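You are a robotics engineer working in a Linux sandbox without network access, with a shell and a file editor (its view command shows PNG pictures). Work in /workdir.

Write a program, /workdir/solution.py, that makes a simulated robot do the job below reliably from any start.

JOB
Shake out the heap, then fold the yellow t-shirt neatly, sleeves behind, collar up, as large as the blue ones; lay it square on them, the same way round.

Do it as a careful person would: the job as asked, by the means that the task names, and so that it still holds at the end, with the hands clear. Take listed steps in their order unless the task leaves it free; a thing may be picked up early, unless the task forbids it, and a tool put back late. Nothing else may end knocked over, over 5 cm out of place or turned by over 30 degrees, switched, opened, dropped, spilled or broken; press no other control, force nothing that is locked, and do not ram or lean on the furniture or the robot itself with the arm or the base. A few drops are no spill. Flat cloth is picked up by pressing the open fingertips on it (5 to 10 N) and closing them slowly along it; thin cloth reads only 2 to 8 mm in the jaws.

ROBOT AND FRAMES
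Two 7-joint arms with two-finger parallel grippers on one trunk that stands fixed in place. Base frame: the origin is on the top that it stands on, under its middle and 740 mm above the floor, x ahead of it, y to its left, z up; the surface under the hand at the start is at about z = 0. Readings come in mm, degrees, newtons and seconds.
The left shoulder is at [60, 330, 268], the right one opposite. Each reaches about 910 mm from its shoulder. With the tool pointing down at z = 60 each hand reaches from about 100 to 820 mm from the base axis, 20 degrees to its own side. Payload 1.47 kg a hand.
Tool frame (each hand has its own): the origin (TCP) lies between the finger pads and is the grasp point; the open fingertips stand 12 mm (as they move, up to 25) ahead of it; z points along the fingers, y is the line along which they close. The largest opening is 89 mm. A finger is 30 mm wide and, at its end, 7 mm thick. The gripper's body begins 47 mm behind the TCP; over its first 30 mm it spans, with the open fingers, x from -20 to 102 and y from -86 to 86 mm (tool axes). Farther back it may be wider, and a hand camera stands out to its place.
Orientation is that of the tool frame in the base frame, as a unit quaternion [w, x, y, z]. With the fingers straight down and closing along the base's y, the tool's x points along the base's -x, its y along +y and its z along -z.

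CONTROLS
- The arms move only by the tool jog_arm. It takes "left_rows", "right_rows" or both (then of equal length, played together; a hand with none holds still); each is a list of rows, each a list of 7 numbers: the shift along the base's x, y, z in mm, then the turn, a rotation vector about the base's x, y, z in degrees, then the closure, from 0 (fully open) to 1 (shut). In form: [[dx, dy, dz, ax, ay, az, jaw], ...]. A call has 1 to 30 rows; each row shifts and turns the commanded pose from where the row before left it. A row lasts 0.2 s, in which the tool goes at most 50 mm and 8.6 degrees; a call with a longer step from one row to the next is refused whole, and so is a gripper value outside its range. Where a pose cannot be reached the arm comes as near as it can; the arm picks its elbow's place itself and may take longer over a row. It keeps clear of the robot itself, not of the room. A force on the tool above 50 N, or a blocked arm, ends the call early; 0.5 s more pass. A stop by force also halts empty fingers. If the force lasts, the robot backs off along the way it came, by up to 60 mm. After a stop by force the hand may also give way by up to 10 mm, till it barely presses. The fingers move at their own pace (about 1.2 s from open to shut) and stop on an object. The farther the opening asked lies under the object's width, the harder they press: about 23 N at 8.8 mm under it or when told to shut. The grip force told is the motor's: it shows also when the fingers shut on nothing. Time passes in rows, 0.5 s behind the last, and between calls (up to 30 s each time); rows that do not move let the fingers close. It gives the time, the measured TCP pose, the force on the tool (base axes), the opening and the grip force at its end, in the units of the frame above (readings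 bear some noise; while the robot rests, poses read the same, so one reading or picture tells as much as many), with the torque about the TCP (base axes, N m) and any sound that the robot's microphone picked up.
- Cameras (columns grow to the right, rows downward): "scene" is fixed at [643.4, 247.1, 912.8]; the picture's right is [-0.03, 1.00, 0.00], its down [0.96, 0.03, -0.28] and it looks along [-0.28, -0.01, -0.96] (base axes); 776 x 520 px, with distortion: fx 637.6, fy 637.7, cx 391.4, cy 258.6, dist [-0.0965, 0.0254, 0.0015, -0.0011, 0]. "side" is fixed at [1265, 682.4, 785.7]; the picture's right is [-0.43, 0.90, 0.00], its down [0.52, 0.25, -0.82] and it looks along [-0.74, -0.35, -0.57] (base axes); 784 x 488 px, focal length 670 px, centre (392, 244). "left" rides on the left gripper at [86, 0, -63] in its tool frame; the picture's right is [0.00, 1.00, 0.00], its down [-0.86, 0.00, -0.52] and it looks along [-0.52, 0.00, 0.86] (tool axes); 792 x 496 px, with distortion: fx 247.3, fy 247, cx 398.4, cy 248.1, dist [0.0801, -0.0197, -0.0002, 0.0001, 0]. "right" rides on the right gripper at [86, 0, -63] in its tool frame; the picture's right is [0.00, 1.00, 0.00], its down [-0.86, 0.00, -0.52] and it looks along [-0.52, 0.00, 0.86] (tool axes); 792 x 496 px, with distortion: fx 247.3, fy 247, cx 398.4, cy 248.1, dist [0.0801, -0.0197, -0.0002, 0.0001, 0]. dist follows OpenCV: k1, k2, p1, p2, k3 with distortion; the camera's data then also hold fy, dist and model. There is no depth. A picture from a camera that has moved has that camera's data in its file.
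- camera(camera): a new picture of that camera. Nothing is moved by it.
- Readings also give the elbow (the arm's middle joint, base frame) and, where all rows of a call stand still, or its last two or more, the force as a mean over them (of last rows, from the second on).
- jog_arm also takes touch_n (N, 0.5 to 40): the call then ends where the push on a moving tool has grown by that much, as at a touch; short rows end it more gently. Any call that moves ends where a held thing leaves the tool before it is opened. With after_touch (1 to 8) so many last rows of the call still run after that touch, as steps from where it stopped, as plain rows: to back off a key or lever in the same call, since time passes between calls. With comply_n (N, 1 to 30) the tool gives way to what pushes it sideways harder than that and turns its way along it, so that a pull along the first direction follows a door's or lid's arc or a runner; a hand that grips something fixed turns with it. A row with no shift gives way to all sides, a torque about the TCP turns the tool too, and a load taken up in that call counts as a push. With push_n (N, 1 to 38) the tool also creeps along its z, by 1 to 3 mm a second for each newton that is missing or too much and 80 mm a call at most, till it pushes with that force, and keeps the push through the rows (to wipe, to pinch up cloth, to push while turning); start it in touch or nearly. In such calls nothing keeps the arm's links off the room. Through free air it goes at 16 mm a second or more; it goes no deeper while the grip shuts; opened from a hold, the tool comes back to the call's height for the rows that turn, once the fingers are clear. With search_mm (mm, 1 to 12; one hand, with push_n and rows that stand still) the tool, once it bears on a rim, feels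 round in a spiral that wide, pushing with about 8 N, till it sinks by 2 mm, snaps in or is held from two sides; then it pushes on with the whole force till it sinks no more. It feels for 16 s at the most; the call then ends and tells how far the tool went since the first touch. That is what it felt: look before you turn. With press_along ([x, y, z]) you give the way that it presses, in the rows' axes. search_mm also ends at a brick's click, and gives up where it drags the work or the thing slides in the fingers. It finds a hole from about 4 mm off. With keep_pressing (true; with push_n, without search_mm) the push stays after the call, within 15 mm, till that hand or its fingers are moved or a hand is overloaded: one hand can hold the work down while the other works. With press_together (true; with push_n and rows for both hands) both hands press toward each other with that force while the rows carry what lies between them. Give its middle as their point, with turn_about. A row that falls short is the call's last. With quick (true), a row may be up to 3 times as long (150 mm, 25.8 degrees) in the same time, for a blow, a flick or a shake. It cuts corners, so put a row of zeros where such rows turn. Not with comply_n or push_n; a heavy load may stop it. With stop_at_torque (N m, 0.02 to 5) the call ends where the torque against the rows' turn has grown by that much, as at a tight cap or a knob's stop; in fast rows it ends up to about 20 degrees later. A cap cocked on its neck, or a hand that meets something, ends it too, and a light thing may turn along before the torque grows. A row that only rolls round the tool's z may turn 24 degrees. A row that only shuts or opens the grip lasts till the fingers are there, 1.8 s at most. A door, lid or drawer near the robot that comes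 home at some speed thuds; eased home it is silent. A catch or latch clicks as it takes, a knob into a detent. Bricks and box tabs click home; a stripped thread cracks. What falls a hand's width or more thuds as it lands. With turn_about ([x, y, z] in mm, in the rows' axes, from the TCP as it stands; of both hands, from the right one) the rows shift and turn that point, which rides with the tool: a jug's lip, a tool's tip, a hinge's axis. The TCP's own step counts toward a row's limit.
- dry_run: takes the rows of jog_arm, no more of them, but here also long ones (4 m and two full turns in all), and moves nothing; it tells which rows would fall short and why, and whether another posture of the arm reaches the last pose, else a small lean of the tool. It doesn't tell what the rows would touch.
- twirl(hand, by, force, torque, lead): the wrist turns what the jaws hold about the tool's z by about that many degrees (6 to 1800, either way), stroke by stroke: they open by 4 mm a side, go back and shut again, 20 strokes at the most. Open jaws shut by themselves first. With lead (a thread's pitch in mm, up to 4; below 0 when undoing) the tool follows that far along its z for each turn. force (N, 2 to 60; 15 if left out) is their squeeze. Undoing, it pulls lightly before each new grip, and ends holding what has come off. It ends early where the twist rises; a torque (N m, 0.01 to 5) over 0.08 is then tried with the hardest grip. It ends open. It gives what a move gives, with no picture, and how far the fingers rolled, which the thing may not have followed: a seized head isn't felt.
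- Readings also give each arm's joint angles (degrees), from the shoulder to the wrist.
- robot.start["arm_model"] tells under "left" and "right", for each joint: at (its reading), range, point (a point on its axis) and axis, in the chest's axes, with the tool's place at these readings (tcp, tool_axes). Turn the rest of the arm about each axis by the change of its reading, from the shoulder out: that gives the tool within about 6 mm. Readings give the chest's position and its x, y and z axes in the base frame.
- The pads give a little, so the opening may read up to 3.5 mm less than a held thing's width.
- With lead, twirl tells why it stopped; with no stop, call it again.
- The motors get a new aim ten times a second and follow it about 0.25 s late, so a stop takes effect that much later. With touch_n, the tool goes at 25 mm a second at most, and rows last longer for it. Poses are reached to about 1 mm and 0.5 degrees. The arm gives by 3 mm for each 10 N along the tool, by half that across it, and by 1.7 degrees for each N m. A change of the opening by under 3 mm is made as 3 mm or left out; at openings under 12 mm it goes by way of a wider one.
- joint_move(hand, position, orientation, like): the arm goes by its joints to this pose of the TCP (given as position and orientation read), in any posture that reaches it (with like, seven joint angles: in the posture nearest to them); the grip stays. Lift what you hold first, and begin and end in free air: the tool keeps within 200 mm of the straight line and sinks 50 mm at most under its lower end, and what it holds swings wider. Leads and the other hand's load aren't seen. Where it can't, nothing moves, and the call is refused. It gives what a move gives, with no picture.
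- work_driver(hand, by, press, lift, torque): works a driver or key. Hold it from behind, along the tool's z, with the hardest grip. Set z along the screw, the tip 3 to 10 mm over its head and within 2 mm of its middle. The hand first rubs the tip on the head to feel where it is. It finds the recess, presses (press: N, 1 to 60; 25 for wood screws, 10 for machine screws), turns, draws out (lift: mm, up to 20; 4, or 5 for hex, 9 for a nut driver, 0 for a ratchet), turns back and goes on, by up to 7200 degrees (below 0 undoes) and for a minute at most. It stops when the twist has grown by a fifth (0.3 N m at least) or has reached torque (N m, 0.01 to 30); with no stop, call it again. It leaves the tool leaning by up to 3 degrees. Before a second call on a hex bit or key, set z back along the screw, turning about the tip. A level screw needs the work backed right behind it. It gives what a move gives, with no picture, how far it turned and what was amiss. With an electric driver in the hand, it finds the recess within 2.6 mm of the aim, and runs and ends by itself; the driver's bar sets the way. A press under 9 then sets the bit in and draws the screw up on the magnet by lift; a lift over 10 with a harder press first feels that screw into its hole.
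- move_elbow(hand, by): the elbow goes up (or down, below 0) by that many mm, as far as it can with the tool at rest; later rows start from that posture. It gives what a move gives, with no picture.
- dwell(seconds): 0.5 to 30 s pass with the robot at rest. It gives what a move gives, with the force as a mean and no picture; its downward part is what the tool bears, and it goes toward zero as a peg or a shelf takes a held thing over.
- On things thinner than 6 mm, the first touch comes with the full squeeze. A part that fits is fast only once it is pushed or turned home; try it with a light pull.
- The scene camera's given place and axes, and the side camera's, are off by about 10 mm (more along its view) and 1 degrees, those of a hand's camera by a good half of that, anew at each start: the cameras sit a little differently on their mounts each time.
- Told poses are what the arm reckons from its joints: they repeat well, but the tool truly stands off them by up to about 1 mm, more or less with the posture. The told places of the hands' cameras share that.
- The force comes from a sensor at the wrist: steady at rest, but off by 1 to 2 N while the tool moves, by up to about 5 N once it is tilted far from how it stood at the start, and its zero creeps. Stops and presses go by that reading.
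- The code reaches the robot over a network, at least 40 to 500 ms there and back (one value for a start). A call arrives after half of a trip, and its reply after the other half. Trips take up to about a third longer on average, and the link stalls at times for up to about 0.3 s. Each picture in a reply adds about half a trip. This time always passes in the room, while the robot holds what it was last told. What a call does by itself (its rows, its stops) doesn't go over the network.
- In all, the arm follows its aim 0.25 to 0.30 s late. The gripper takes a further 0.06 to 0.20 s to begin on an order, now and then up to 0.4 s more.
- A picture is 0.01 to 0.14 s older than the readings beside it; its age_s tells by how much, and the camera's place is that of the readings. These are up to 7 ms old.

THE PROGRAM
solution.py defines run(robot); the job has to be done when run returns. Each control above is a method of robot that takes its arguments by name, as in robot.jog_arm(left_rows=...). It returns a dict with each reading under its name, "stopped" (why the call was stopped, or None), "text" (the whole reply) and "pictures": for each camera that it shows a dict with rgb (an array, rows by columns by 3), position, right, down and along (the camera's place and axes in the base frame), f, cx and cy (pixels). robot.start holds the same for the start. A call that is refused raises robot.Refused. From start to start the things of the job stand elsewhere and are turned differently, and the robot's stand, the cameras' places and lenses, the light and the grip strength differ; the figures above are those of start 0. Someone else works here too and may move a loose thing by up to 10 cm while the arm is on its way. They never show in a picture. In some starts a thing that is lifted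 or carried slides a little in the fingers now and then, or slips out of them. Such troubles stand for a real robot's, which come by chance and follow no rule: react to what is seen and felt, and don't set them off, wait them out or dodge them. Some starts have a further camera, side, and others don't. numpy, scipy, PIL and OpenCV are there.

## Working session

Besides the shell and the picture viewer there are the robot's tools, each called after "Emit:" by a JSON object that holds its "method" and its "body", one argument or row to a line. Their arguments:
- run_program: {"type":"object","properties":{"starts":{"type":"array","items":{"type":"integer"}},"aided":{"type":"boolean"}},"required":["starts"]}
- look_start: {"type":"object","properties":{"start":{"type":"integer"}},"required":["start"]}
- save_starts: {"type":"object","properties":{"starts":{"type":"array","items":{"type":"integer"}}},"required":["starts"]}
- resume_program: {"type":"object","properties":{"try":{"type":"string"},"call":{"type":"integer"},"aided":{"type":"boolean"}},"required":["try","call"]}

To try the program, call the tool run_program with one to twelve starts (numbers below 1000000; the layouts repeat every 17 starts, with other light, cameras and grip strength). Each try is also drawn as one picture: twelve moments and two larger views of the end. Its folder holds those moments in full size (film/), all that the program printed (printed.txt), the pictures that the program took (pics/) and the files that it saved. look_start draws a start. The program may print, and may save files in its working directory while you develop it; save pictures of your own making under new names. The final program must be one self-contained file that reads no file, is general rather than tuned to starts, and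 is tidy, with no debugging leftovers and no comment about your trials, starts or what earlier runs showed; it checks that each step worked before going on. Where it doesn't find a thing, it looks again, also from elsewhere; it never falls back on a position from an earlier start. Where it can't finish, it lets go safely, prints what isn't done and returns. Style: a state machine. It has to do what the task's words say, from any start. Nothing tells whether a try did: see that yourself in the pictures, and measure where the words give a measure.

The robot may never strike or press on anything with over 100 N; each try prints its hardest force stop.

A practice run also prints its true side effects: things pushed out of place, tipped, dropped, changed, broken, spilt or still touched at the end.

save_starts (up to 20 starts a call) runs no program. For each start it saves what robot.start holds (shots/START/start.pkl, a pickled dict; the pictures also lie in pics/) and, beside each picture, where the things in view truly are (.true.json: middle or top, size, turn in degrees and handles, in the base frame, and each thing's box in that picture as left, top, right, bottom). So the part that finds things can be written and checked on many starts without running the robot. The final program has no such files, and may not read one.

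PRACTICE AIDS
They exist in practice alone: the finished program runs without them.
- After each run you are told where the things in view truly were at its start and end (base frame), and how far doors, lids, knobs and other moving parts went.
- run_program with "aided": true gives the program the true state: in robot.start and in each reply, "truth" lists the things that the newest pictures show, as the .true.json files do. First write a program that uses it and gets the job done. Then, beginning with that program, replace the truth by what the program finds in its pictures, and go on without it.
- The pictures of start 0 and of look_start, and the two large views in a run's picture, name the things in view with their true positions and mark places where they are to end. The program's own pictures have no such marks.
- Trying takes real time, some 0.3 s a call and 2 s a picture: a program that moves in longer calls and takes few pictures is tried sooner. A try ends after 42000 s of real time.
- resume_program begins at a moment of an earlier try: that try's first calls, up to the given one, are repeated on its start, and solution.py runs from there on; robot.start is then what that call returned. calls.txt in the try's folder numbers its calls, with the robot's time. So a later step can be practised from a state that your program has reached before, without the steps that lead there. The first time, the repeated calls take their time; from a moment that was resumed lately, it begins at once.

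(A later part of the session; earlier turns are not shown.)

```bash
cd /workdir; sed -n 290,520p src/f_plans.py
```

```text
        (aside, ahead), ends = start.local(stage.origin), start.local(np.array([grip.held for grip in grips]))
        moment = GYRATION ** 2 * np.radians(stage.angle - start.angle) + ends[0, 1] * aside
        return np.ptp(ends[:, 0]) > 105 and ends[0, 0] * ahead < moment < ends[1, 0] * ahead and abs(aside) < 0.7 * ahead

    def draw_keys(self, grips, start, goal, hand, yaw):
        """Raise the edge to just over the pile and draw it along: by two hands on an arc, by one straight."""
        grip, base = grips[hand], self.handler.bases[hand]
        local, shares = start.local(grip.held), np.linspace(0, 1, 3 + int(norm(goal.origin - start.origin) / 80))
        stages = start.toward(goal, shares)
        places = (stages.at([local + [SPREAD * np.sign(local[0]), 0]])[:, 0] if len(grips) == 2
                  else start.at(local) + np.outer(shares, goal.at(local) - start.at(local))) + (self.room.pile.height + 18) * UP
        keys = [leaning_key(place, yaw + angle - start.angle, -20 * heading(angle), base, (25, 28, 25))
                for place, angle in zip(places[:-1], stages.angle)]
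        return keys + closing_keys(places[-1], yaw + stages.angle[-1] - start.angle, goal.up, base, 25)


# ---------------------------------------------------------------- planning where and how the shirt is laid out

SLACK, DIAGONAL = 20.0, 40.0    # the hands are so much wider apart than the cloth lies; they hold its corners at this slant


class Hold:
    """A way to hold the shirt up: how near it brings it to lying flat, how far apart the hands are at most,
    how far and how wide the cloth hangs, where on the laid cloth it is likely to be taken next,
    and how far it is drawn along in laying it down."""

    def __init__(self, worth, span, hang, width, next_grips, trail=None):
        self.worth, self.span, self.hang, self.width, self.next_grips = worth, span, hang, width, next_grips
        self.trail = trail or hang + 70


# By the parts in the hands: hem corners (H), sleeve tips (S), shoulders (A).
HOLDS = {"HH": Hold(1.0, 315, 450, 340, [(150, 15), (-150, 15)]),
         "AA": Hold(0.62, 300, 410, 400, [(150, 400), (-150, 400)]),
         "SS": Hold(0.55, 460, 380, 400, [(120, 370), (-120, 370)]),
         "AS": Hold(0.55, 380, 400, 400, [(140, 390), (-140, 390)]),
         "HS": Hold(0.5, 460, 380, 440, [(170, 60), (100, 340)]),
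         "AH": Hold(0.42, 450, 380, 440, [(170, 60), (100, 340)])}
ONE_HAND = Hold(0.25, 0, 520, 220, [(0, 40), (0, 480)])
# Only the hem is laid out, wherever there is room, for the hands to swap its corners.
SWAP = Hold(0.93, 315, 450, 340, HOLDS["HH"].next_grips, trail=210)


class Laying:
    """A way to lay out the hanging cloth by drawing it along: the spot, the side of it (1, -1) at which
    the left hand ends, and the share of the cloth's length that it is lifted by. May stand for many spots."""
    SHARES = np.array([1, 0.7, 0.35, 0.08, 0])

    def __init__(self, room, hold, spot, side, lift):
        self.room, self.hold, self.spot, self.side, self.lift = room, hold, spot, side, lift

    def end(self, hand):
        return self.side if hand == "left" else -self.side

    def footprint(self):
        """Points on which the cloth should come to lie."""
        hold = self.hold
        return self.spot.at(ring(0 * UP, 0.6)[:, :2] * (hold.width + 100 * (hold.span > 0), hold.trail) + (0, hold.trail / 2 - 30))

    def path(self, hand, span):
        """A hand's places from the top down."""
        outs = self.end(hand) * (span + SLACK * (self.SHARES > 0)) / 2 * (span > 0)
        places = self.spot.at(np.c_[outs, 15 + np.minimum(self.SHARES * (self.hold.hang + 70), self.hold.trail)])
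        heights = np.maximum(self.SHARES * self.lift * self.hold.hang, self.room.ground(places)) + 8 + 4 * (self.SHARES > 0)
        return places + heights[..., None] * UP

    def keys(self, bases, grips, span, hand, yaw):
        """Rise in three keys, move apart, come down the path, stroke on and leave.
        The jaws turn square to the hanging cloth, and then to the slant at which a corner is laid down."""
        grip, base, path = grips[hand], bases[hand], self.path(hand, span)
        middle, top = np.mean([grip.held for grip in grips.values()], 0), self.path(hand, 0)[0]
        if len(grips) == 2:
            line = line_angle(grips["left"].held, grips["right"].held)
            turn, slant = line_angle(self.side * self.spot.side, 0 * UP) - line, DIAGONAL * self.end(hand)
            square = turn + wrap(2 * (line - yaw - 90)) / 2
        else:
            turn, slant = wrap(bearing(path[-1] - base) - bearing(grip.held - base)), 0
            square = turn + wrap(2 * (self.spot.angle - yaw - 90 - turn)) / 2
        out = unit(grip.held - middle) * np.clip(norm(grip.held - middle) - 4, 0, span / 2)
        gate, swing = gateway(bases, middle, top), 0 if self.hold in (HOLDS["HH"], SWAP) else 35
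        centres = middle + np.outer([0.1, 0.55, 1], top - middle)
        if gate:
            centres[:2] = middle, gate.middle
        keys = [Key(at_height(centre + spin(np.radians(share * turn) * UP) @ out, height * top[2]), yaw + share * square,
                    (85 * height, 40 * height + 35, 45 + swing), roam=roam)
                for centre, share, height, roam in zip(centres, (0.1, 0.55, 1), (0.3, 0.8, 1),
                                                       ((30, 30, 30, 10), (110, 110, 60, 35), (25, 25, 10, 15)))]
        keys.append(Key(path[0], yaw + square))
        keys += [Key(place, yaw + square + (1 - share) * slant, (roll, pitch + easy_lean(path[-1] - base) / 2, 20 + 35 * share + swing))
                 for place, share, roll, pitch in zip(path[1:], self.SHARES[1:], (75, 55, 35), (60, 55, 40))]
        return keys + closing_keys(path[-1], yaw + square + slant, heading(self.spot.angle + 180 + slant), base, 15 + swing)


TRUNK = pattern({1: 108, -1: 108})      # the part of the shirt that stays where it is when the sides are folded in


class Spots:
    """Places all over the table for laying the shirt out. The grips end near a spot's origin, the cloth trails up."""

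    def __init__(self, handler, folder, carrier):
        self.handler, self.folder, self.carrier, room, size = handler, folder, carrier, handler.room, carrier.size
        u, v, angle = np.meshgrid(np.arange(room.end - TABLE_LENGTH, room.end, 30.0),
                                  np.arange(room.wall - TABLE_DEPTH, room.wall, 30.0), np.arange(0, 360, 12.0))
        frames = Frame(u.reshape(-1, 1) * room.axes[0] + v.reshape(-1, 1) * room.axes[1], angle.ravel())
        usable = handler.free(frames.at([(0, 20), (0, 150), (0, 260)]), 0, 500).min(1) > 30
        self.frames = frames = frames[usable]
        outline = pattern()[::3]
        beyond = np.maximum(np.abs(outline[:, 0]) - 135, 0)
        gaps = handler.free(frames.at(outline), 0.7 * beyond, beyond)
        cramped = (np.maximum(25 - gaps, 0) / 14) ** 2 + (np.maximum(25 - handler.free(frames.at(outline)), 0) / 50) ** 2
        roomy = (cramped.max(1) < 40) & (handler.free(frames.at(TRUNK[::3])).min(1) > 0)
        frames = frames[roomy]
        folded = Box(frames.at((0, size[1] / 2 - 10)), frames.angle + 180, size)
        costs = np.full(u.size, 80.0)
        costs[np.flatnonzero(usable)[roomy]] = np.minimum(cramped.max(1)[roomy] + folder.cost(frames) + carrier.cost(folded), 80)
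        nearby = ndi.uniform_filter(costs.reshape(u.shape), 3, mode=["nearest", "nearest", "wrap"])
        self.folding = (0.6 * costs + 0.4 * nearby.ravel())[usable]   # how hard the rest of the job is from each spot
        self.holding = {hold: self.holding_after(hold) for hold in (*HOLDS.values(), ONE_HAND)}
        self.home, self.again, self.proven = self.frames[self.folding.argmin()], {}, np.zeros(len(self.folding))
        self.weigh(0)
        for _ in range(12):
            self.bears_out(self.home)

    def holding_after(self, hold):
        """How hard it is to take the cloth next, after this hold: with the left hand at the first grip, and at the second."""
        places = self.frames.at(hold.next_grips) + 8 * UP
        shaky = (np.maximum(45 - self.handler.footing(places), 0) ** 2).sum(1) / (40 if hold is HOLDS["HH"] else 200)
        return np.minimum([self.handler.pair_cost(places[:, [k]], places[:, [1 - k]]) + shaky for k in (0, 1)], 60)

    def nearness(self, frame, reach=60.0):
        apart = norm(self.frames.origin - frame.origin) ** 2 + (4 * wrap(self.frames.angle - frame.angle)) ** 2
        return np.exp(-apart / reach ** 2)

    def bears_out(self, frame):
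        """Whether a spot is what it is taken for: one that counts as fit for folding is rehearsed, if none near has been."""
        nearest = self.nearness(frame).argmax()
        try:
            if self.proven[nearest] < 0.5 and self.folding[nearest] < self.again[1][nearest]:
                self.rehearse(frame)
        except NoWay:
            return False
        return True

    def shun(self, frame):
        self.proven *= 1 - self.nearness(frame, 80)
        self.weigh(25 * self.nearness(frame, 80))

    def rehearse(self, frame):
        """Plan the folds and the way to the pile in full for a shirt that lies flat in this frame.
        The spots round it count as easier or harder from then on."""
        folds, courses, line = {}, [], self.folder.width / 2
        try:
            if self.handler.free(frame.at(TRUNK)).min() < -15:
                raise NoWay("the shirt does not lie on the bare table")
            for side in (1, -1):
                courses += self.folder.side(drawn(frame.at(pattern(folds))), frame, side, line, bool(folds))
                folds[side] = line
            course, packet = self.folder.half(drawn(frame.at(pattern(folds))), frame)
            courses.append(course)
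            while self.carrier.misfit(packet) > 10:
                if len(courses) > 8:
                    raise NoWay("the way to the pile is too long from there")
                move = self.carrier.plan(drawn(packet.corners()), packet)
                courses, packet = courses + [move.course], move.goal
        except NoWay:
            self.shun(frame)
            raise
        self.proven += self.nearness(frame)
        self.weigh((sum(max(course.strain - 3, 0) + 4 for course in courses) - 26) * self.nearness(frame))

    def weigh(self, extra):
        """Add to the cost of folding at each spot. Then reckon the best spot anew, and the cost of going on from each
        by another laying. The side at which the left hand must end for the back to come up stays the same
        from one laying to the next, unless the hem is laid so that the hands can swap corners."""
        hem, hands = HOLDS["HH"], dict.fromkeys(HANDS)
        self.folding = self.folding + extra
        last = {side: self.layings(hands, hem, {side: self.folding})[0] for side in (1, -1)}
        least, best = min(last.values(), key=by_cost)
        self.folding, self.home, left = self.folding - least, best.spot, {side: last[side][0] - least for side in last}

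        def again():
            return {face: HANDLING + np.minimum(self.holding[hem][0] + left[face], self.holding[hem][1] + left[-face]) for face in (1, -1)}

        worse = -best.side
        swapping = {side: again()[side * worse] for side in (1, -1)}
        left[worse] = min(left[worse], *(self.layings(hands, hold, swapping)[0][0] for hold in (hem, SWAP)))
        self.again = again()

    def liking(self, hold, sureness, keeping_side):
        """How much is left to do after a laying from this hold, at each spot, by the side at which the left hand ends."""
        holding = self.holding[HOLDS["HH"] if hold is SWAP else hold]
        if hold not in (HOLDS["HH"], SWAP):
            astray = norm(self.frames.at((0, 240)) - self.home.at((0, 240)))
            return dict.fromkeys((1, -1), 0.7 * holding.min(0) + 0.1 * holding.max(0) + astray / 50)
        flat = 0 if hold is SWAP else 0.7 if sureness == 1 else 0.25
        after = {1: flat * np.minimum(self.folding, self.again[1]) + (1 - flat) * self.again[1], -1: self.again[-1]}
        return {side: sureness * ((after[side * keeping_side] if keeping_side else (after[1] + after[-1]) / 2) - HANDLING)
                + (1 - sureness) * holding.min(0) for side in (1, -1)}

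    def layings(self, grips, hold, liking):
        """A few different layings, the best first, with their costs.
        Liking gives more cost for each spot, by the side of it at which the left hand ends."""
        handler, frames, hands = self.handler, self.frames, list(grips)
        footprint = np.stack(np.meshgrid(np.linspace(-0.5, 0.5, 4) * hold.width, np.linspace(0, max(hold.trail - 50, 330), 5)), -1)
        gaps = handler.free(frames.at(footprint.reshape(-1, 2)), 18, 500 if hold is SWAP else 25)
        cramped = (np.maximum(30 - gaps, 0) ** 2).mean(1) / 60
        starts = frames.at([(-hold.span / 2, hold.trail + 15), (hold.span / 2, hold.trail + 15)])
        cramped += (np.maximum(60 - handler.room.from_walls(starts), 0) ** 2).sum(1) / 300
        direct = all(grip and not gateway(handler.bases, grip.held, self.home.at((0, 240))) for grip in grips.values())
        options = []
        for side in list(liking)[:len(hands)]:
            base = cramped + liking[side]
            near = np.argsort(base)[:2500]
            for lift, low in ((1, 0), (0.87, 3.5), (0.74, 14)):
                paths = {hand: Laying(handler.room, hold, frames[near], side, lift).path(hand, hold.span)[:, [0, 1, 2, 4]] for hand in hands}
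                for hand, path in paths.items() if direct else ():
                    rise = grips[hand].held + np.array([[0.1, 0.1, 0.3], [0.55, 0.55, 0.8]]) * (path[:, :1] - grips[hand].held)
                    paths[hand] = np.concatenate([rise, path], 1)
                hard = handler.pair_cost(paths["left"], paths["right"]) if len(hands) == 2 else handler.reach[hands[0]].path_cost(paths[hands[0]])
                cost = base[near] + low + hard + 60 * (hard > 36)
                options += [(cost[i], Laying(handler.room, hold, frames[near[i]], side, lift)) for i in np.argsort(cost)[:80]]
        chosen, tried = [], []
        for cost, laying in sorted(options, key=by_cost):
            path = laying.path(hands[0], hold.span)
            if len(chosen) < 5 and all(norm(path - earlier).max() > 70 for earlier in tried):
                tried.append(path)
                chosen.append((cost, laying))
        return chosen
```

```bash
cd /workdir; cat src/g_eyes.py src/h_holds.py
```

```text
# ---------------------------------------------------------------- finding the things

PILE_HEIGHT, PACKET_HEIGHT = 41.0, 17.0
ROUNDING = np.array([13.0, 21.0])   # its rounded edges make the pile look so much smaller than it is
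SKEW = 2.0                          # a blue shirt's sides run this much askew of its middle line
OVERHANG = 45.0                     # the folded shirt stands out so far over the pile's edge before it sinks
SEAM_CONTRAST = 0.033


def ring(centre, radius):
    """Points on a disc."""
    return at_height(centre, 0) + heading(137.5 * np.arange(60)) * radius * np.sqrt(np.linspace(0, 1, 60))[:, None]


class Eyes:
    """Finds the shirt and the pile, and looks again from elsewhere where they do not show in full."""

    def __init__(self, handler):
        self.handler, self.room = handler, handler.room
        self.first_sight = None     # the pile and its outline as they were found, and the vantage that they were seen from

    def search(self, colour, least, name):
        """Look over the table, part by part, till a patch of this colour shows. Gives points on it."""
        room = self.room
        views, looks = [self.handler.view(camera) for camera in ("scene", *HANDS)], 0
        for _ in range(10):
            chart = Chart(room.table.origin, 840, views, room, 20, 0, step=4)
            outline = chart.outline(colour, least)
            if outline:
                return outline.points
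            cells, unseen = chart.cells[::12, ::12], chart.source[::12, ::12] < 0
            on_table = room.on_table(cells) > 20
            near = norm(cells[on_table][:, None] - cells[on_table]) < 280
            part = near[(near @ ((unseen[on_table] + 0.1) * 0.1 ** looks)).argmax()]
            looks = looks + part
            views = self.handler.survey(cells[on_table][part])[:2] + views[:7]
        raise Unfinished(f"{name} cannot be found")

    def yellow(self, centre, half, views, height, overhang=0.0):
        """The outline of the yellow cloth in the views, or None. Cloth that overlaps the pile lies higher."""
        outline = Chart(centre, half, views, self.room, height).outline(yellowness, 6000)
        if outline and (self.room.pile.outside(outline.points) < -15).sum() > 12:
            outline = Chart(centre, half, views, self.room, height, overhang).outline(yellowness, 6000)
        return outline

    def hidden_rim(self, outline):
        beyond = outline.rim - 12 * outline.inward
        return beyond[outline.grid.hidden(beyond) & (self.handler.free(beyond, 500, 500) > 0)]

    def shirt(self, points, height):
        """The shirt's outline. It is looked for at the points first."""
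        earlier = []
        for attempt in range(5):
            views = self.handler.survey(points)
            outline = self.yellow(points.mean(0), 540, views[:2] + earlier + views[2:], height)
            if outline is None:
                points = self.search(yellowness, 5000, "the yellow shirt")
                continue
            hidden, astray = self.hidden_rim(outline), norm(outline.centre - at_height(points.mean(0), 0)) > 140
            if attempt >= 2 or not (astray or len(hidden) > 4):
                return outline
            points = np.r_[outline.points[::len(outline.points) // 60], hidden[::len(hidden) // 25 + 1]]
            earlier = views[:2] + earlier
        raise Trouble("the yellow shirt does not show from near")

    def packet(self, centre, views=None):
        """The folded shirt's outline in one view from straight above, and the views taken with that one.
        Views that are given are tried first."""
        sights = []
        for _ in range(4):
            views = views or self.overhead(centre)[1]
            outline = self.yellow(centre, 400, views[:1], PACKET_HEIGHT, OVERHANG)
            if outline:
                doubt = len(self.hidden_rim(outline)) / len(outline.rim) * 10 + norm(outline.centre - centre) / 120
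                sights.append((doubt, outline, views))
                if doubt < 0.8 + 0.7 * len(sights):
                    break
            centre, views = (outline or self.shirt(ring(centre, 190), PACKET_HEIGHT)).centre, None
        if not sights:
            raise Trouble("the folded shirt does not show from above")
        return min(sights, key=by_cost)[1:]

    def overhead(self, centre, vantage=None):
        """A vantage as straight above a folded shirt as can be, unless one is given, and the views from there."""
        points = ring(centre, 175) + 30 * UP
        vantage = vantage or self.handler.vantage(points, plumb=True)
        return vantage, self.handler.survey(points, vantage)

    def pile_chart(self, views, centre):
        return Chart(centre, 330, views, self.room, PILE_HEIGHT - 4)

    def find_pile(self):
        """Measure the pile. The dark seam of its neckline tells which way round it lies."""
        centre, sights = self.search(blueness, 12000, "the pile of blue shirts").mean(0), []
        for _ in range(6):
            vantage, views = self.overhead(centre)
            chart = self.pile_chart(views, centre)
            outline = chart.outline(blueness, 12000)
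            if outline is None:
                centre = self.search(blueness, 12000, "the pile of blue shirts").mean(0)
                continue
            box = outline.box(views[0].position, PILE_HEIGHT)
            facings = [Box(box.origin, box.angle + SKEW, box.size, box.height).facing(box.angle + turn) for turn in (0, 90, 180, 270)]
            facings = [Box(pile.origin, pile.angle, pile.size + ROUNDING, pile.height) for pile in facings]
            contrasts = np.array([find_neckline(views, pile, pile.size[1] / 2, PILE_HEIGHT) for pile in facings])
            doubt = (max(0.025 - np.diff(np.sort(contrasts))[-1], 0) * 160
                     + (chart.at(chart.source, outline.rim - 12 * outline.inward) != 0).mean() * 10
                     + max(0.92 - outline.area / box.size.prod(), 0) * 20 + norm(outline.centre - centre) / 60)
            sights.append((doubt, facings[contrasts.argmax()], outline, vantage))
            centre = outline.centre
            if doubt < 0.2 + 0.3 * len(sights):
                break
        if not sights:
            raise Trouble("the pile does not show from near")
        self.first_sight = min(sights, key=by_cost)[1:]
        self.room.pile = self.first_sight[0]

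    def follow_pile(self):
        """Look at the pile again from where it was first seen; it has moved as its bare edges have. Gives the views."""
        (first, outline, vantage), pile = self.first_sight, self.room.pile
        views = self.overhead(pile.origin, vantage)[1]
        chart = self.pile_chart(views[:1], pile.origin)
        blue = ndi.binary_opening(chart.merged(blueness) > 0) & chart.near_table
        covered = (chart.merged(yellowness) > 0) | (chart.source < 0)
        both = ndi.binary_fill_holes(ndi.binary_closing(blue | covered, iterations=3))
        bare = chart.cells[blue & ~ndi.binary_erosion(both) & ~ndi.binary_dilation(covered, iterations=3)][::4]
        if len(bare) > 10:
            whole = chart.outline(blueness, 0.8 * outline.area)
            moved = [Frame(first.at(first.local(outline.centre) - pile.local(whole.centre)), first.angle)] if whole else []
            fit = fit_pattern(outline, pile.local(bare), [first, *moved])
            self.room.pile = Box(pile.at(fit.local(first.origin)), pile.angle + first.angle - fit.angle, pile.size, pile.height)
        return views

    def aim(self, hand, grip, outline):
        """How far the cloth lies off its outline round a grip, as the hand sees it from just above.
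        Where the outline does not fit, as on a high heap, the cloth must at least end near the fingers."""
        chart = Chart(grip.middle, 85, [self.handler.view(hand)], self.room, outline.grid.height, outline.grid.overhang, 1.5)
        yellow = np.sign(chart.merged(yellowness, 0))
        near = (chart.source >= 0) & (np.abs(outline.inside(chart.cells)) < 32)
        cells, signs = chart.cells[near][::2], yellow[near][::2]
        weights = np.exp(-(norm((cells - grip.middle)[:, :2]) / 60) ** 2)
        line = np.arange(-18, 19, 1.5)
        shifts = np.stack(np.meshgrid(line, line, [0.0]), -1).reshape(-1, 3)
        wrong = np.clip(0.5 - signs * outline.inside(cells - shifts[:, None]) / 4, 0, 1) @ weights / (weights.sum() + 1)
        best = (wrong + norm(shifts) / 1500).argmin()
        if wrong[best] < 0.16:
            return shifts[best]
        across = chart.at(yellow, grip.held + np.outer(np.arange(0, 90, 6), grip.outward))
        if across[0] < 0 or across.min() > 0:
            raise Trouble("the shirt does not lie as it was seen")
        return 0 * UP

    def face(self, frame):
        """Look at the open shirt's neck: 1 where its back is up, -1 where the front neckline shows."""
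        for _ in range(3):
            contrast = find_neckline(self.handler.survey(ring(frame.at((0, LENGTH - 40)), 90))[:2], frame, LENGTH, 5)
            if contrast and abs(contrast - SEAM_CONTRAST) > 0.005:
                break
        return -1 if contrast > SEAM_CONTRAST else 1


# ---------------------------------------------------------------- judging how the shirt lies

class Spread:
    """How well the shirt is spread out, by its outline. Its face is 1 with the back up, -1 with the front up
    and 0 where that cannot be told."""

    def __init__(self, outline, slack):
        self.area, self.frame, self.open, self.flat, self.face = outline.area, None, False, False, 0
        if outline.area < 120000:
            return
        points = pattern()
        guesses = [Frame(outline.centre - 0.52 * LENGTH * heading(angle), angle) for angle in range(0, 360, 30)]
        self.frame = frame = fit_pattern(outline, points, guesses)
        depths, (out, up) = outline.inside(frame.at(points)), np.abs(points).T
        trunk = (out < 120) | ((up > 55) & (up < 245))
        self.open = np.percentile(np.abs(depths[trunk]), 85) < 25
        seen = frame.local(outline.rim)
        self.flaws = [np.abs(depths[trunk]).max() / 20,
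                      max(-seen[:, 1].min(), seen[:, 1].max() - LENGTH) / 18,
                      (SLEEVE_TIP[0] - min(seen[:, 0].max(), -seen[:, 0].min())) / 55,
                      -depths[up < 60].min() / 45,
                      (170000 - outline.area) / 18000]
        self.flat = max(self.flaws) < slack


def packet_flaws(outline, views, packet, room):
    """What keeps the folded shirt from being neat; each is over 1 where it will not do."""
    contrast = find_neckline(views, packet, packet.size[1] / 2, room.ground(packet.origin) + PACKET_HEIGHT + 4)
    corners = packet.corners()[~outline.grid.hidden(packet.corners(-15))]
    return {"size": np.abs(packet.size - room.pile.size).max() / 22,
            "sticking out": packet.outside(outline.rim).max() / 14,
            "corners": np.max(-outline.inside(corners), initial=0) / 40,
            "collar": 0.9 * SEAM_CONTRAST / max(contrast, 1e-3)}


# ---------------------------------------------------------------- choosing how to take up the crumpled shirt

ANYWHERE = 0.1          # the worth of a hold at any part that is no corner
HEAP_DEPTH = 17.0       # how far inside the edge of crumpled cloth the middle of the jaws is set


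def landmarks(outline):
    """For each point of the rim, how likely a hem corner, a sleeve tip and a shoulder lies just inside it.
    A small network that was taught on simulated crumpled shirts passes what each point sees along the rim."""
    weights = iter(np.sinh(np.frombuffer(base64.b85decode("".join(WEIGHTS.split())), np.int8) / 24) / 20)

    def take(rows, columns=40):
        return np.fromiter(weights, float, rows * columns).reshape(rows, columns)

    def layer(values, columns=40):
        return values @ take(values.shape[1], columns) + take(1, columns)

    state = np.maximum(layer(outline.features()), 0)
    for stride in (1, 3, 9, 20, 2, 6):
        taps = [np.roll(state, -stride * step, 0) for step in range(-2, 3)] + [state.mean(0)]
        state = state + np.maximum(layer(sum(tap * gain for tap, gain in zip(taps, take(6)))), 0)
    return dict(zip("HSA", 1 / (1 + np.exp(-layer(state, 3).T))))


class Choice:
    """Grips to take the shirt up by, the hold that they are hoped to give, and how sure that is.
    The span between the hands is that of the hold, unless the cloth between the grips lies straight.
    With the face of the shirt known, the first grip is at its side 1."""

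    def __init__(self, hold, grips, sureness, worth, straight=False, face=0):
        self.hold, self.grips, self.sureness, self.worth, self.straight, self.face = hold, grips, sureness, worth, straight, face
        self.span = norm(grips[0].held - grips[1].held) if straight else hold.span

    def keeping_side(self, grips):
        """At which side the left hand must end for the back to come up; 0 if that is not known."""
        return self.face if grips.get("left") is self.grips[0] else -self.face

    def face_after(self, laying, grips):
        return self.keeping_side(grips) * laying.side


class Shaker:
    """Plans the handlings that bring the shirt from a heap to lying flat with its back up."""

    def __init__(self, handler):
        self.handler, self.room = handler, handler.room
        self.used = []          # the holds so far, and the area that the shirt covered before each
        self.missed = []        # where the jaws have found no cloth since then
        self.hem = None         # the frame and the face of the shirt, if it was last laid down by its hem for sure

    def freshness(self, hold, spread):
        """A hold counts for less each time that it has lately failed to spread the shirt."""
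        areas = [area for _, area in self.used[1:]] + [spread.area]
        alike = (HOLDS["HH"], SWAP) if hold is SWAP else (hold,)
        vain = sum(last in alike and after < 1.1 * before for (last, before), after in list(zip(self.used, areas))[-4:])
        return 1 if spread.flat else (0.75 if spread.open or self.hem else 0.55) ** vain

    def usable(self, middles):
        usable = self.handler.footing(middles) > 22
        for place in self.missed:
            usable &= norm((middles - place)[..., :2]) > 20
        return usable & (np.minimum(*(reach.cost(middles) for reach in self.handler.reach.values())) < 25)

    def choices(self, outline, spread):
        hem = (spread.frame, spread.face) if spread.open else self.hem
        found = self.hem_choices(outline, *hem) if hem else []
        hem_found, middles, peaks = bool(found), outline.rim + HEAP_DEPTH * outline.inward, []
        usable = self.usable(middles) & (outline.inside(middles + HEAP_DEPTH * outline.inward) > 3)
        for part, chances in landmarks(outline).items():
            chances = (chances + norm(outline.rim - outline.centre) / 1e4) * usable * self.handler.rng.uniform(0.9, 1, len(chances))
            for _ in range(3):
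                best = chances.argmax()
                if chances[best]:
                    edge = outline.rim[best] + (self.room.ground(middles[best]) + 6) * UP
                    peaks.append((part, min(chances[best], 0.99), Grip(edge, -outline.inward[best], HEAP_DEPTH, 30)))
                chances = chances * (norm(middles - middles[best]) > 70)
        found += [Choice(ONE_HAND, [grip], chance, ANYWHERE + (ONE_HAND.worth - ANYWHERE) * chance) for _, chance, grip in peaks]
        for (part, a, first), (partner, b, second) in itertools.combinations(peaks, 2):
            hold = HOLDS["".join(sorted(part + partner))]
            if 170 < norm(first.middle - second.middle) < hold.span + 60 and not (hem_found and hold is HOLDS["HH"]):
                found.append(Choice(hold, [first, second], a * b, hold.worth * a * b + 1.8 * ANYWHERE * (a + b - 2 * a * b)))
        return found

    def hem_choices(self, outline, frame, face):
        """The choices of the hem corners, if they show where the frame has them."""
        ways = {side: heading(frame.angle + 180 + DIAGONAL * side) for side in (1, -1)}
        tips = [outline.tip(frame.at((side * HEM[0], 0)), way) for side, way in ways.items()]
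        grips = [Grip(tip + (self.room.ground(tip) + 3) * UP, way, 12) for tip, way in zip(tips, ways.values())]
        corners = frame.local(np.array(tips))
        if np.abs(np.abs(corners) - HEM).max() > 75 or not self.usable(np.array([grip.middle for grip in grips])).all():
            return []
        straight = norm(tips[0] - tips[1]) > 2 * HEM[0] - 18
        return [Choice(hold, grips, 1, 1.2 * hold.worth, straight, face) for hold in (HOLDS["HH"], SWAP)[:1 + abs(face)]]

    def taken(self, choice, area):
        """Keep in mind how the shirt, which covered so much, has been taken up."""
        self.used.append((choice.hold, area))
        self.hem = None

    def laid(self, choice, laying, grips):
        if choice.sureness == 1:
            self.hem = laying.spot, choice.face_after(laying, grips)

    def plan(self, outline, spread, spots):
        """The best choice, laying and course. A laying that may be the last is checked for the folds that follow."""
        for _ in range(3):
            choice, laying, course = self.best(outline, spread, spots)
            last = choice.sureness == 1 and choice.hold is not SWAP and choice.face_after(laying, course.grips) >= 0
            if not last or spots.bears_out(laying.spot):
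                break
        return choice, laying, course

    def best(self, outline, spread, spots):
        """The choice, laying and course that promise to get the shirt flat soonest."""
        handler, plans = self.handler, []
        ways = [(0.4 * cost - 3 * HANDLING * choice.worth * self.freshness(choice.hold, spread), choice, grips)
                for choice in self.choices(outline, spread) for cost, grips in handler.hands_for(choice.grips)]
        ways.sort(key=by_cost)
        for first in range(0, min(len(ways), 24), 6):
            for cost, choice, grips in ways[first:first + 6]:
                liking = spots.liking(choice.hold, choice.sureness, choice.keeping_side(grips))
                plans += [(cost + 0.4 * lay + rank, choice, grips, laying)
                          for rank, (lay, laying) in enumerate(spots.layings(grips, choice.hold, liking))]
            plans.sort(key=by_cost)
            best = None
            for cost, choice, grips, laying in plans[:12]:
                if best and cost > best[0]:
                    break
                course = handler.plan(grips, functools.partial(laying.keys, handler.bases, grips, choice.span))
                if course and (not best or cost + max(course.strain - 3, 0) < best[0]):
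                    best = cost + max(course.strain - 3, 0), choice, laying, course
            if best:
                return best[1:]
            del plans[:12]
        raise NoWay("the arms cannot take the shirt up")
```

```bash
cd /workdir; cat src/i_job.py
```

```text
# ---------------------------------------------------------------- the job

MOST_HANDLINGS, MOST_STEPS = 40, 150
ON_PILE = 16.5          # how far an edge of the folded shirt may end from the pile's
NEAR_ENOUGH = 23.0      # and how far where the arms can do no better
STOPGAPS = (-30, 30, -55, 55, 80)
ALL_LAYERS = 2.2        # the least that the jaws read on both layers of an edge


class State(Enum):
    FIND_PILE = "finding the pile of blue shirts"
    INSPECT = "seeing how the yellow shirt lies"
    SHAKE_OUT = "shaking the shirt out"
    FOLD_SIDE = "folding a side in"
    CHECK_SIDES = "checking the folded sides"
    FOLD_HALF = "folding the shirt in half"
    CHECK_PACKET = "checking the folded shirt"
    CARRY = "bringing the folded shirt onto the pile"
    DONE = "done"


# Where the job goes on after a trouble; a state that is not named here is tried again.
AFTER_TROUBLE = {State.SHAKE_OUT: State.INSPECT, State.FOLD_SIDE: State.CHECK_SIDES,
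                 State.FOLD_HALF: State.CHECK_SIDES, State.CARRY: State.CHECK_PACKET}


class Job:
    """The state machine. Each state's method gives the next state; each handling is followed by a look."""

    def __init__(self, robot):
        self.body = Body(robot)
        views = [View(picture) for camera, picture in robot.start["pictures"].items() if camera != "side"]
        self.room = find_room(views, np.array([self.body.spheres(hand) for hand in HANDS]))
        self.handler = Handler(self.body, self.room)
        self.eyes, self.shaker = Eyes(self.handler), Shaker(self.handler)
        self.handlings, self.just_missed = 0, False
        self.planned_for = self.folder = self.carrier = self.spots = None
        self.expected = self.outline = self.spread = None                   # where the shirt should be; what was seen
        self.frame = self.folds = self.side = self.tries = None             # folds and tries are kept for each side
        self.packet, self.moves = None, 0

    def run(self):
        state = State.FIND_PILE
        try:
            for _ in range(MOST_STEPS):
                print(state.value)
                if state is State.DONE:
                    return
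                state = self.step(state)
            raise Unfinished("too many steps have failed")
        except Unfinished as reason:
            self.let_go_safely()
            print(f"Not done: the yellow shirt does not lie folded on the pile. Stopped while {state.value}: {reason}.")

    def step(self, state):
        try:
            return getattr(self, state.name.lower())()
        except NoWay as trouble:
            if self.folds is not None and not self.moves:
                self.spots.shun(self.frame)
            return State.INSPECT if state is State.SHAKE_OUT else self.start_over(trouble)
        except (Trouble, self.body.robot.Refused, ValueError, IndexError) as trouble:
            self.report(trouble)
            self.let_go_safely()
            return AFTER_TROUBLE.get(state, state)

    # ---- what the states share

    def report(self, trouble):
        print(f"  {trouble}")

    def let_go_safely(self):
        for _ in range(3):
            with contextlib.suppress(Trouble, self.body.robot.Refused):
                return self.handler.let_go_anywhere()

    def start_over(self, reason):
        self.report(reason)
        if self.folds is not None and any(self.tries.values()):
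            self.spread, self.shaker.hem = Spread(self.outline, 0), None
        self.folds = None
        return State.SHAKE_OUT

    def plan_ahead(self):
        """Work out the spots for folding, anew if the pile has moved."""
        if self.planned_for is None or norm(self.planned_for.corners() - self.room.pile.corners()).max() > 25:
            self.planned_for = self.room.pile
            self.spots = Spots(self.handler, self.folder, self.carrier)

    def see(self, height):
        self.outline = self.eyes.shirt(self.expected, height)
        self.expected = self.outline.points

    def take(self, course, keys, least=ALL_LAYERS):
        """Go to the course's grips, correct so many of its keys by a look from there, and pinch the cloth."""
        if self.handlings >= MOST_HANDLINGS:
            raise Unfinished(f"the shirt has been handled {MOST_HANDLINGS} times")
        self.handler.approach(course)
        shifts = {hand: self.eyes.aim(hand, grip, self.outline) for hand, grip in course.grips.items()}
        course.correct(shifts, keys)
        self.handlings += 1
        self.handler.pinch(course)
        held = self.handler.holding() if self.just_missed else self.handler.holding(least)
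        empty = [grip.middle for hand, grip in course.grips.items() if hand not in held]
        self.just_missed, self.shaker.missed = bool(empty), self.shaker.missed + empty if empty else []
        if empty:
            raise Trouble("the jaws have not caught the cloth")

    def lay_down(self, course, speed, lifted=False):
        """What has been lifted stops swinging before it is set down."""
        stages = np.arange(2, course.count - 2)
        for part in (stages[:-4], stages[-4:]) if lifted else (stages,):
            self.handler.carry(course, part, speed, homeward=lifted and part[0] == 2)
        self.handler.let_go(course)

    # ---- the states

    def find_pile(self):
        self.expected = self.eyes.search(yellowness, 5000, "the yellow shirt")
        self.eyes.find_pile()
        self.folder, self.carrier = Folder(self.handler, self.room.pile.size), Carrier(self.handler, self.room.pile.size)
        return State.INSPECT

    def inspect(self):
        self.folds = None
        self.see(4)
        self.spread = spread = Spread(self.outline, 1 + 0.04 * len(self.shaker.used))
        if spread.open:
            spread.face = self.eyes.face(spread.frame)
        if self.shaker.used and self.room.pile.outside(self.outline.rim).min() < 110:
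            self.eyes.follow_pile()
        self.plan_ahead()
        if not (self.shaker.used and spread.flat and spread.face > 0):
            return State.SHAKE_OUT
        self.spots.rehearse(spread.frame)
        self.frame, self.folds, self.tries, self.moves = spread.frame, {}, {1: 0, -1: 0}, 0
        return self.next_fold()

    def shake_out(self):
        choice, laying, course = self.shaker.plan(self.outline, self.spread, self.spots)
        self.take(course, 2 * self.spread.open, 1.0)
        self.shaker.taken(choice, self.spread.area)
        for stages, speeds in (((1.18, 2), (130, 300)), ((3, 4), 420)):
            self.handler.move(course, stages, speeds)
            self.handler.check_course(course, stages[-1])
        self.expected = laying.footprint()
        stages = {6: 300, 7: 300, 8: 300, 9: 300}.items()
        if not choice.straight or not self.spread.open:
            if len(course.hands) == 2:
                self.handler.stretch(course, 5)
            stages = [(5, 240), *[(5.45, 600), (5, 600)] * 2, *stages]
        self.handler.move(course, *zip(*stages))
        self.handler.let_go(course)
        self.shaker.laid(choice, laying, course.grips)
        return State.INSPECT

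    def next_fold(self):
        """Choose the next fold from the outline: a side that sticks out, else the one in half."""
        width = self.folder.width
        for side in [*self.folds, *(side for side in (1, -1) if side not in self.folds)]:
            outs = side_profile(self.outline, self.frame, side)[1]
            line = self.folds.get(side, width - self.folds.get(-side, width / 2))
            edge = min(np.percentile(outs, 45), line + 20)
            if side in self.folds and np.sort(outs[3:-3])[2] < line - 32:
                return self.start_over("a side is folded in too far")
            if (outs < edge + 16).all():
                self.folds[side] = edge
                continue
            if self.tries[side] >= 5:
                return self.start_over("a side does not stay folded")
            self.side, self.folds[side] = side, line
            return State.FOLD_SIDE
        right, left = self.folds[1], self.folds[-1]
        if not -14 < right + left - width < 24 or abs(right - left) > 46:
            return self.start_over("the sides are not folded evenly to the pile's width")
        return State.FOLD_HALF

    def fold_side(self):
        courses = self.folder.side(self.outline, self.frame, self.side, self.folds[self.side], len(self.folds) == 2, STOPGAPS)
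        course = courses[self.tries[self.side] % len(courses)]
        self.take(course, course.count)
        self.tries[self.side] += 1
        self.expected = self.frame.at(pattern(self.folds))
        self.lay_down(course, 200)
        return State.CHECK_SIDES

    def check_sides(self):
        self.see(6)
        moved = Frame(self.outline.centre - 0.52 * LENGTH * self.frame.up, self.frame.angle)
        points = pattern(self.folds)
        points = points[(points[:, 0] * self.side < 70) & (np.abs(points[:, 0]) < HEM[0] + 5)]
        self.frame = frame = fit_pattern(self.outline, points, [self.frame, moved])
        ends = frame.at([(out, up) for out in (-54, 0, 54) for up in (0, NAPE[1] + abs(out) / 5)])
        if np.abs(self.outline.inside(ends)).max() > 30:
            return State.INSPECT
        return self.next_fold()

    def fold_half(self):
        course, self.packet = self.folder.half(self.outline, self.frame)
        self.take(course, course.count)
        self.expected = ring(self.packet.origin, 190)
        self.lay_down(course, 240)
        return State.CHECK_PACKET

    def check_packet(self):
        views = self.eyes.follow_pile()
        near = norm(self.packet.origin - self.room.pile.origin) < 130
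        self.outline, views = self.eyes.packet(self.packet.origin, views if near else None)
        self.packet, self.expected = self.outline.box().facing(self.packet.angle), self.outline.points
        misfit, flaws = self.carrier.misfit(self.packet), packet_flaws(self.outline, views[:2], self.packet, self.room)
        draped = self.moves and misfit > 30
        if max(flaws.values()) > (2.5 if draped else 1 + 0.01 * self.handlings):
            self.plan_ahead()
            return self.start_over(f"the folded shirt is not neat: {max(flaws, key=flaws.get)}")
        if misfit < ON_PILE + min(self.moves, 5):
            return State.DONE
        return State.CARRY if self.moves < 8 else self.start_over("the folded shirt does not come to lie on the pile")

    def carry(self):
        try:
            move = self.carrier.plan(self.outline, self.packet)
        except NoWay:
            if self.carrier.misfit(self.packet) < NEAR_ENOUGH:
                return State.DONE
            raise
        self.moves += 1
        self.take(move.course, 3)
        self.lay_down(move.course, 260 if move.lifted else 150, move.lifted)
        self.packet = move.goal
        return State.CHECK_PACKET


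def run(robot):
    Job(robot).run()
```

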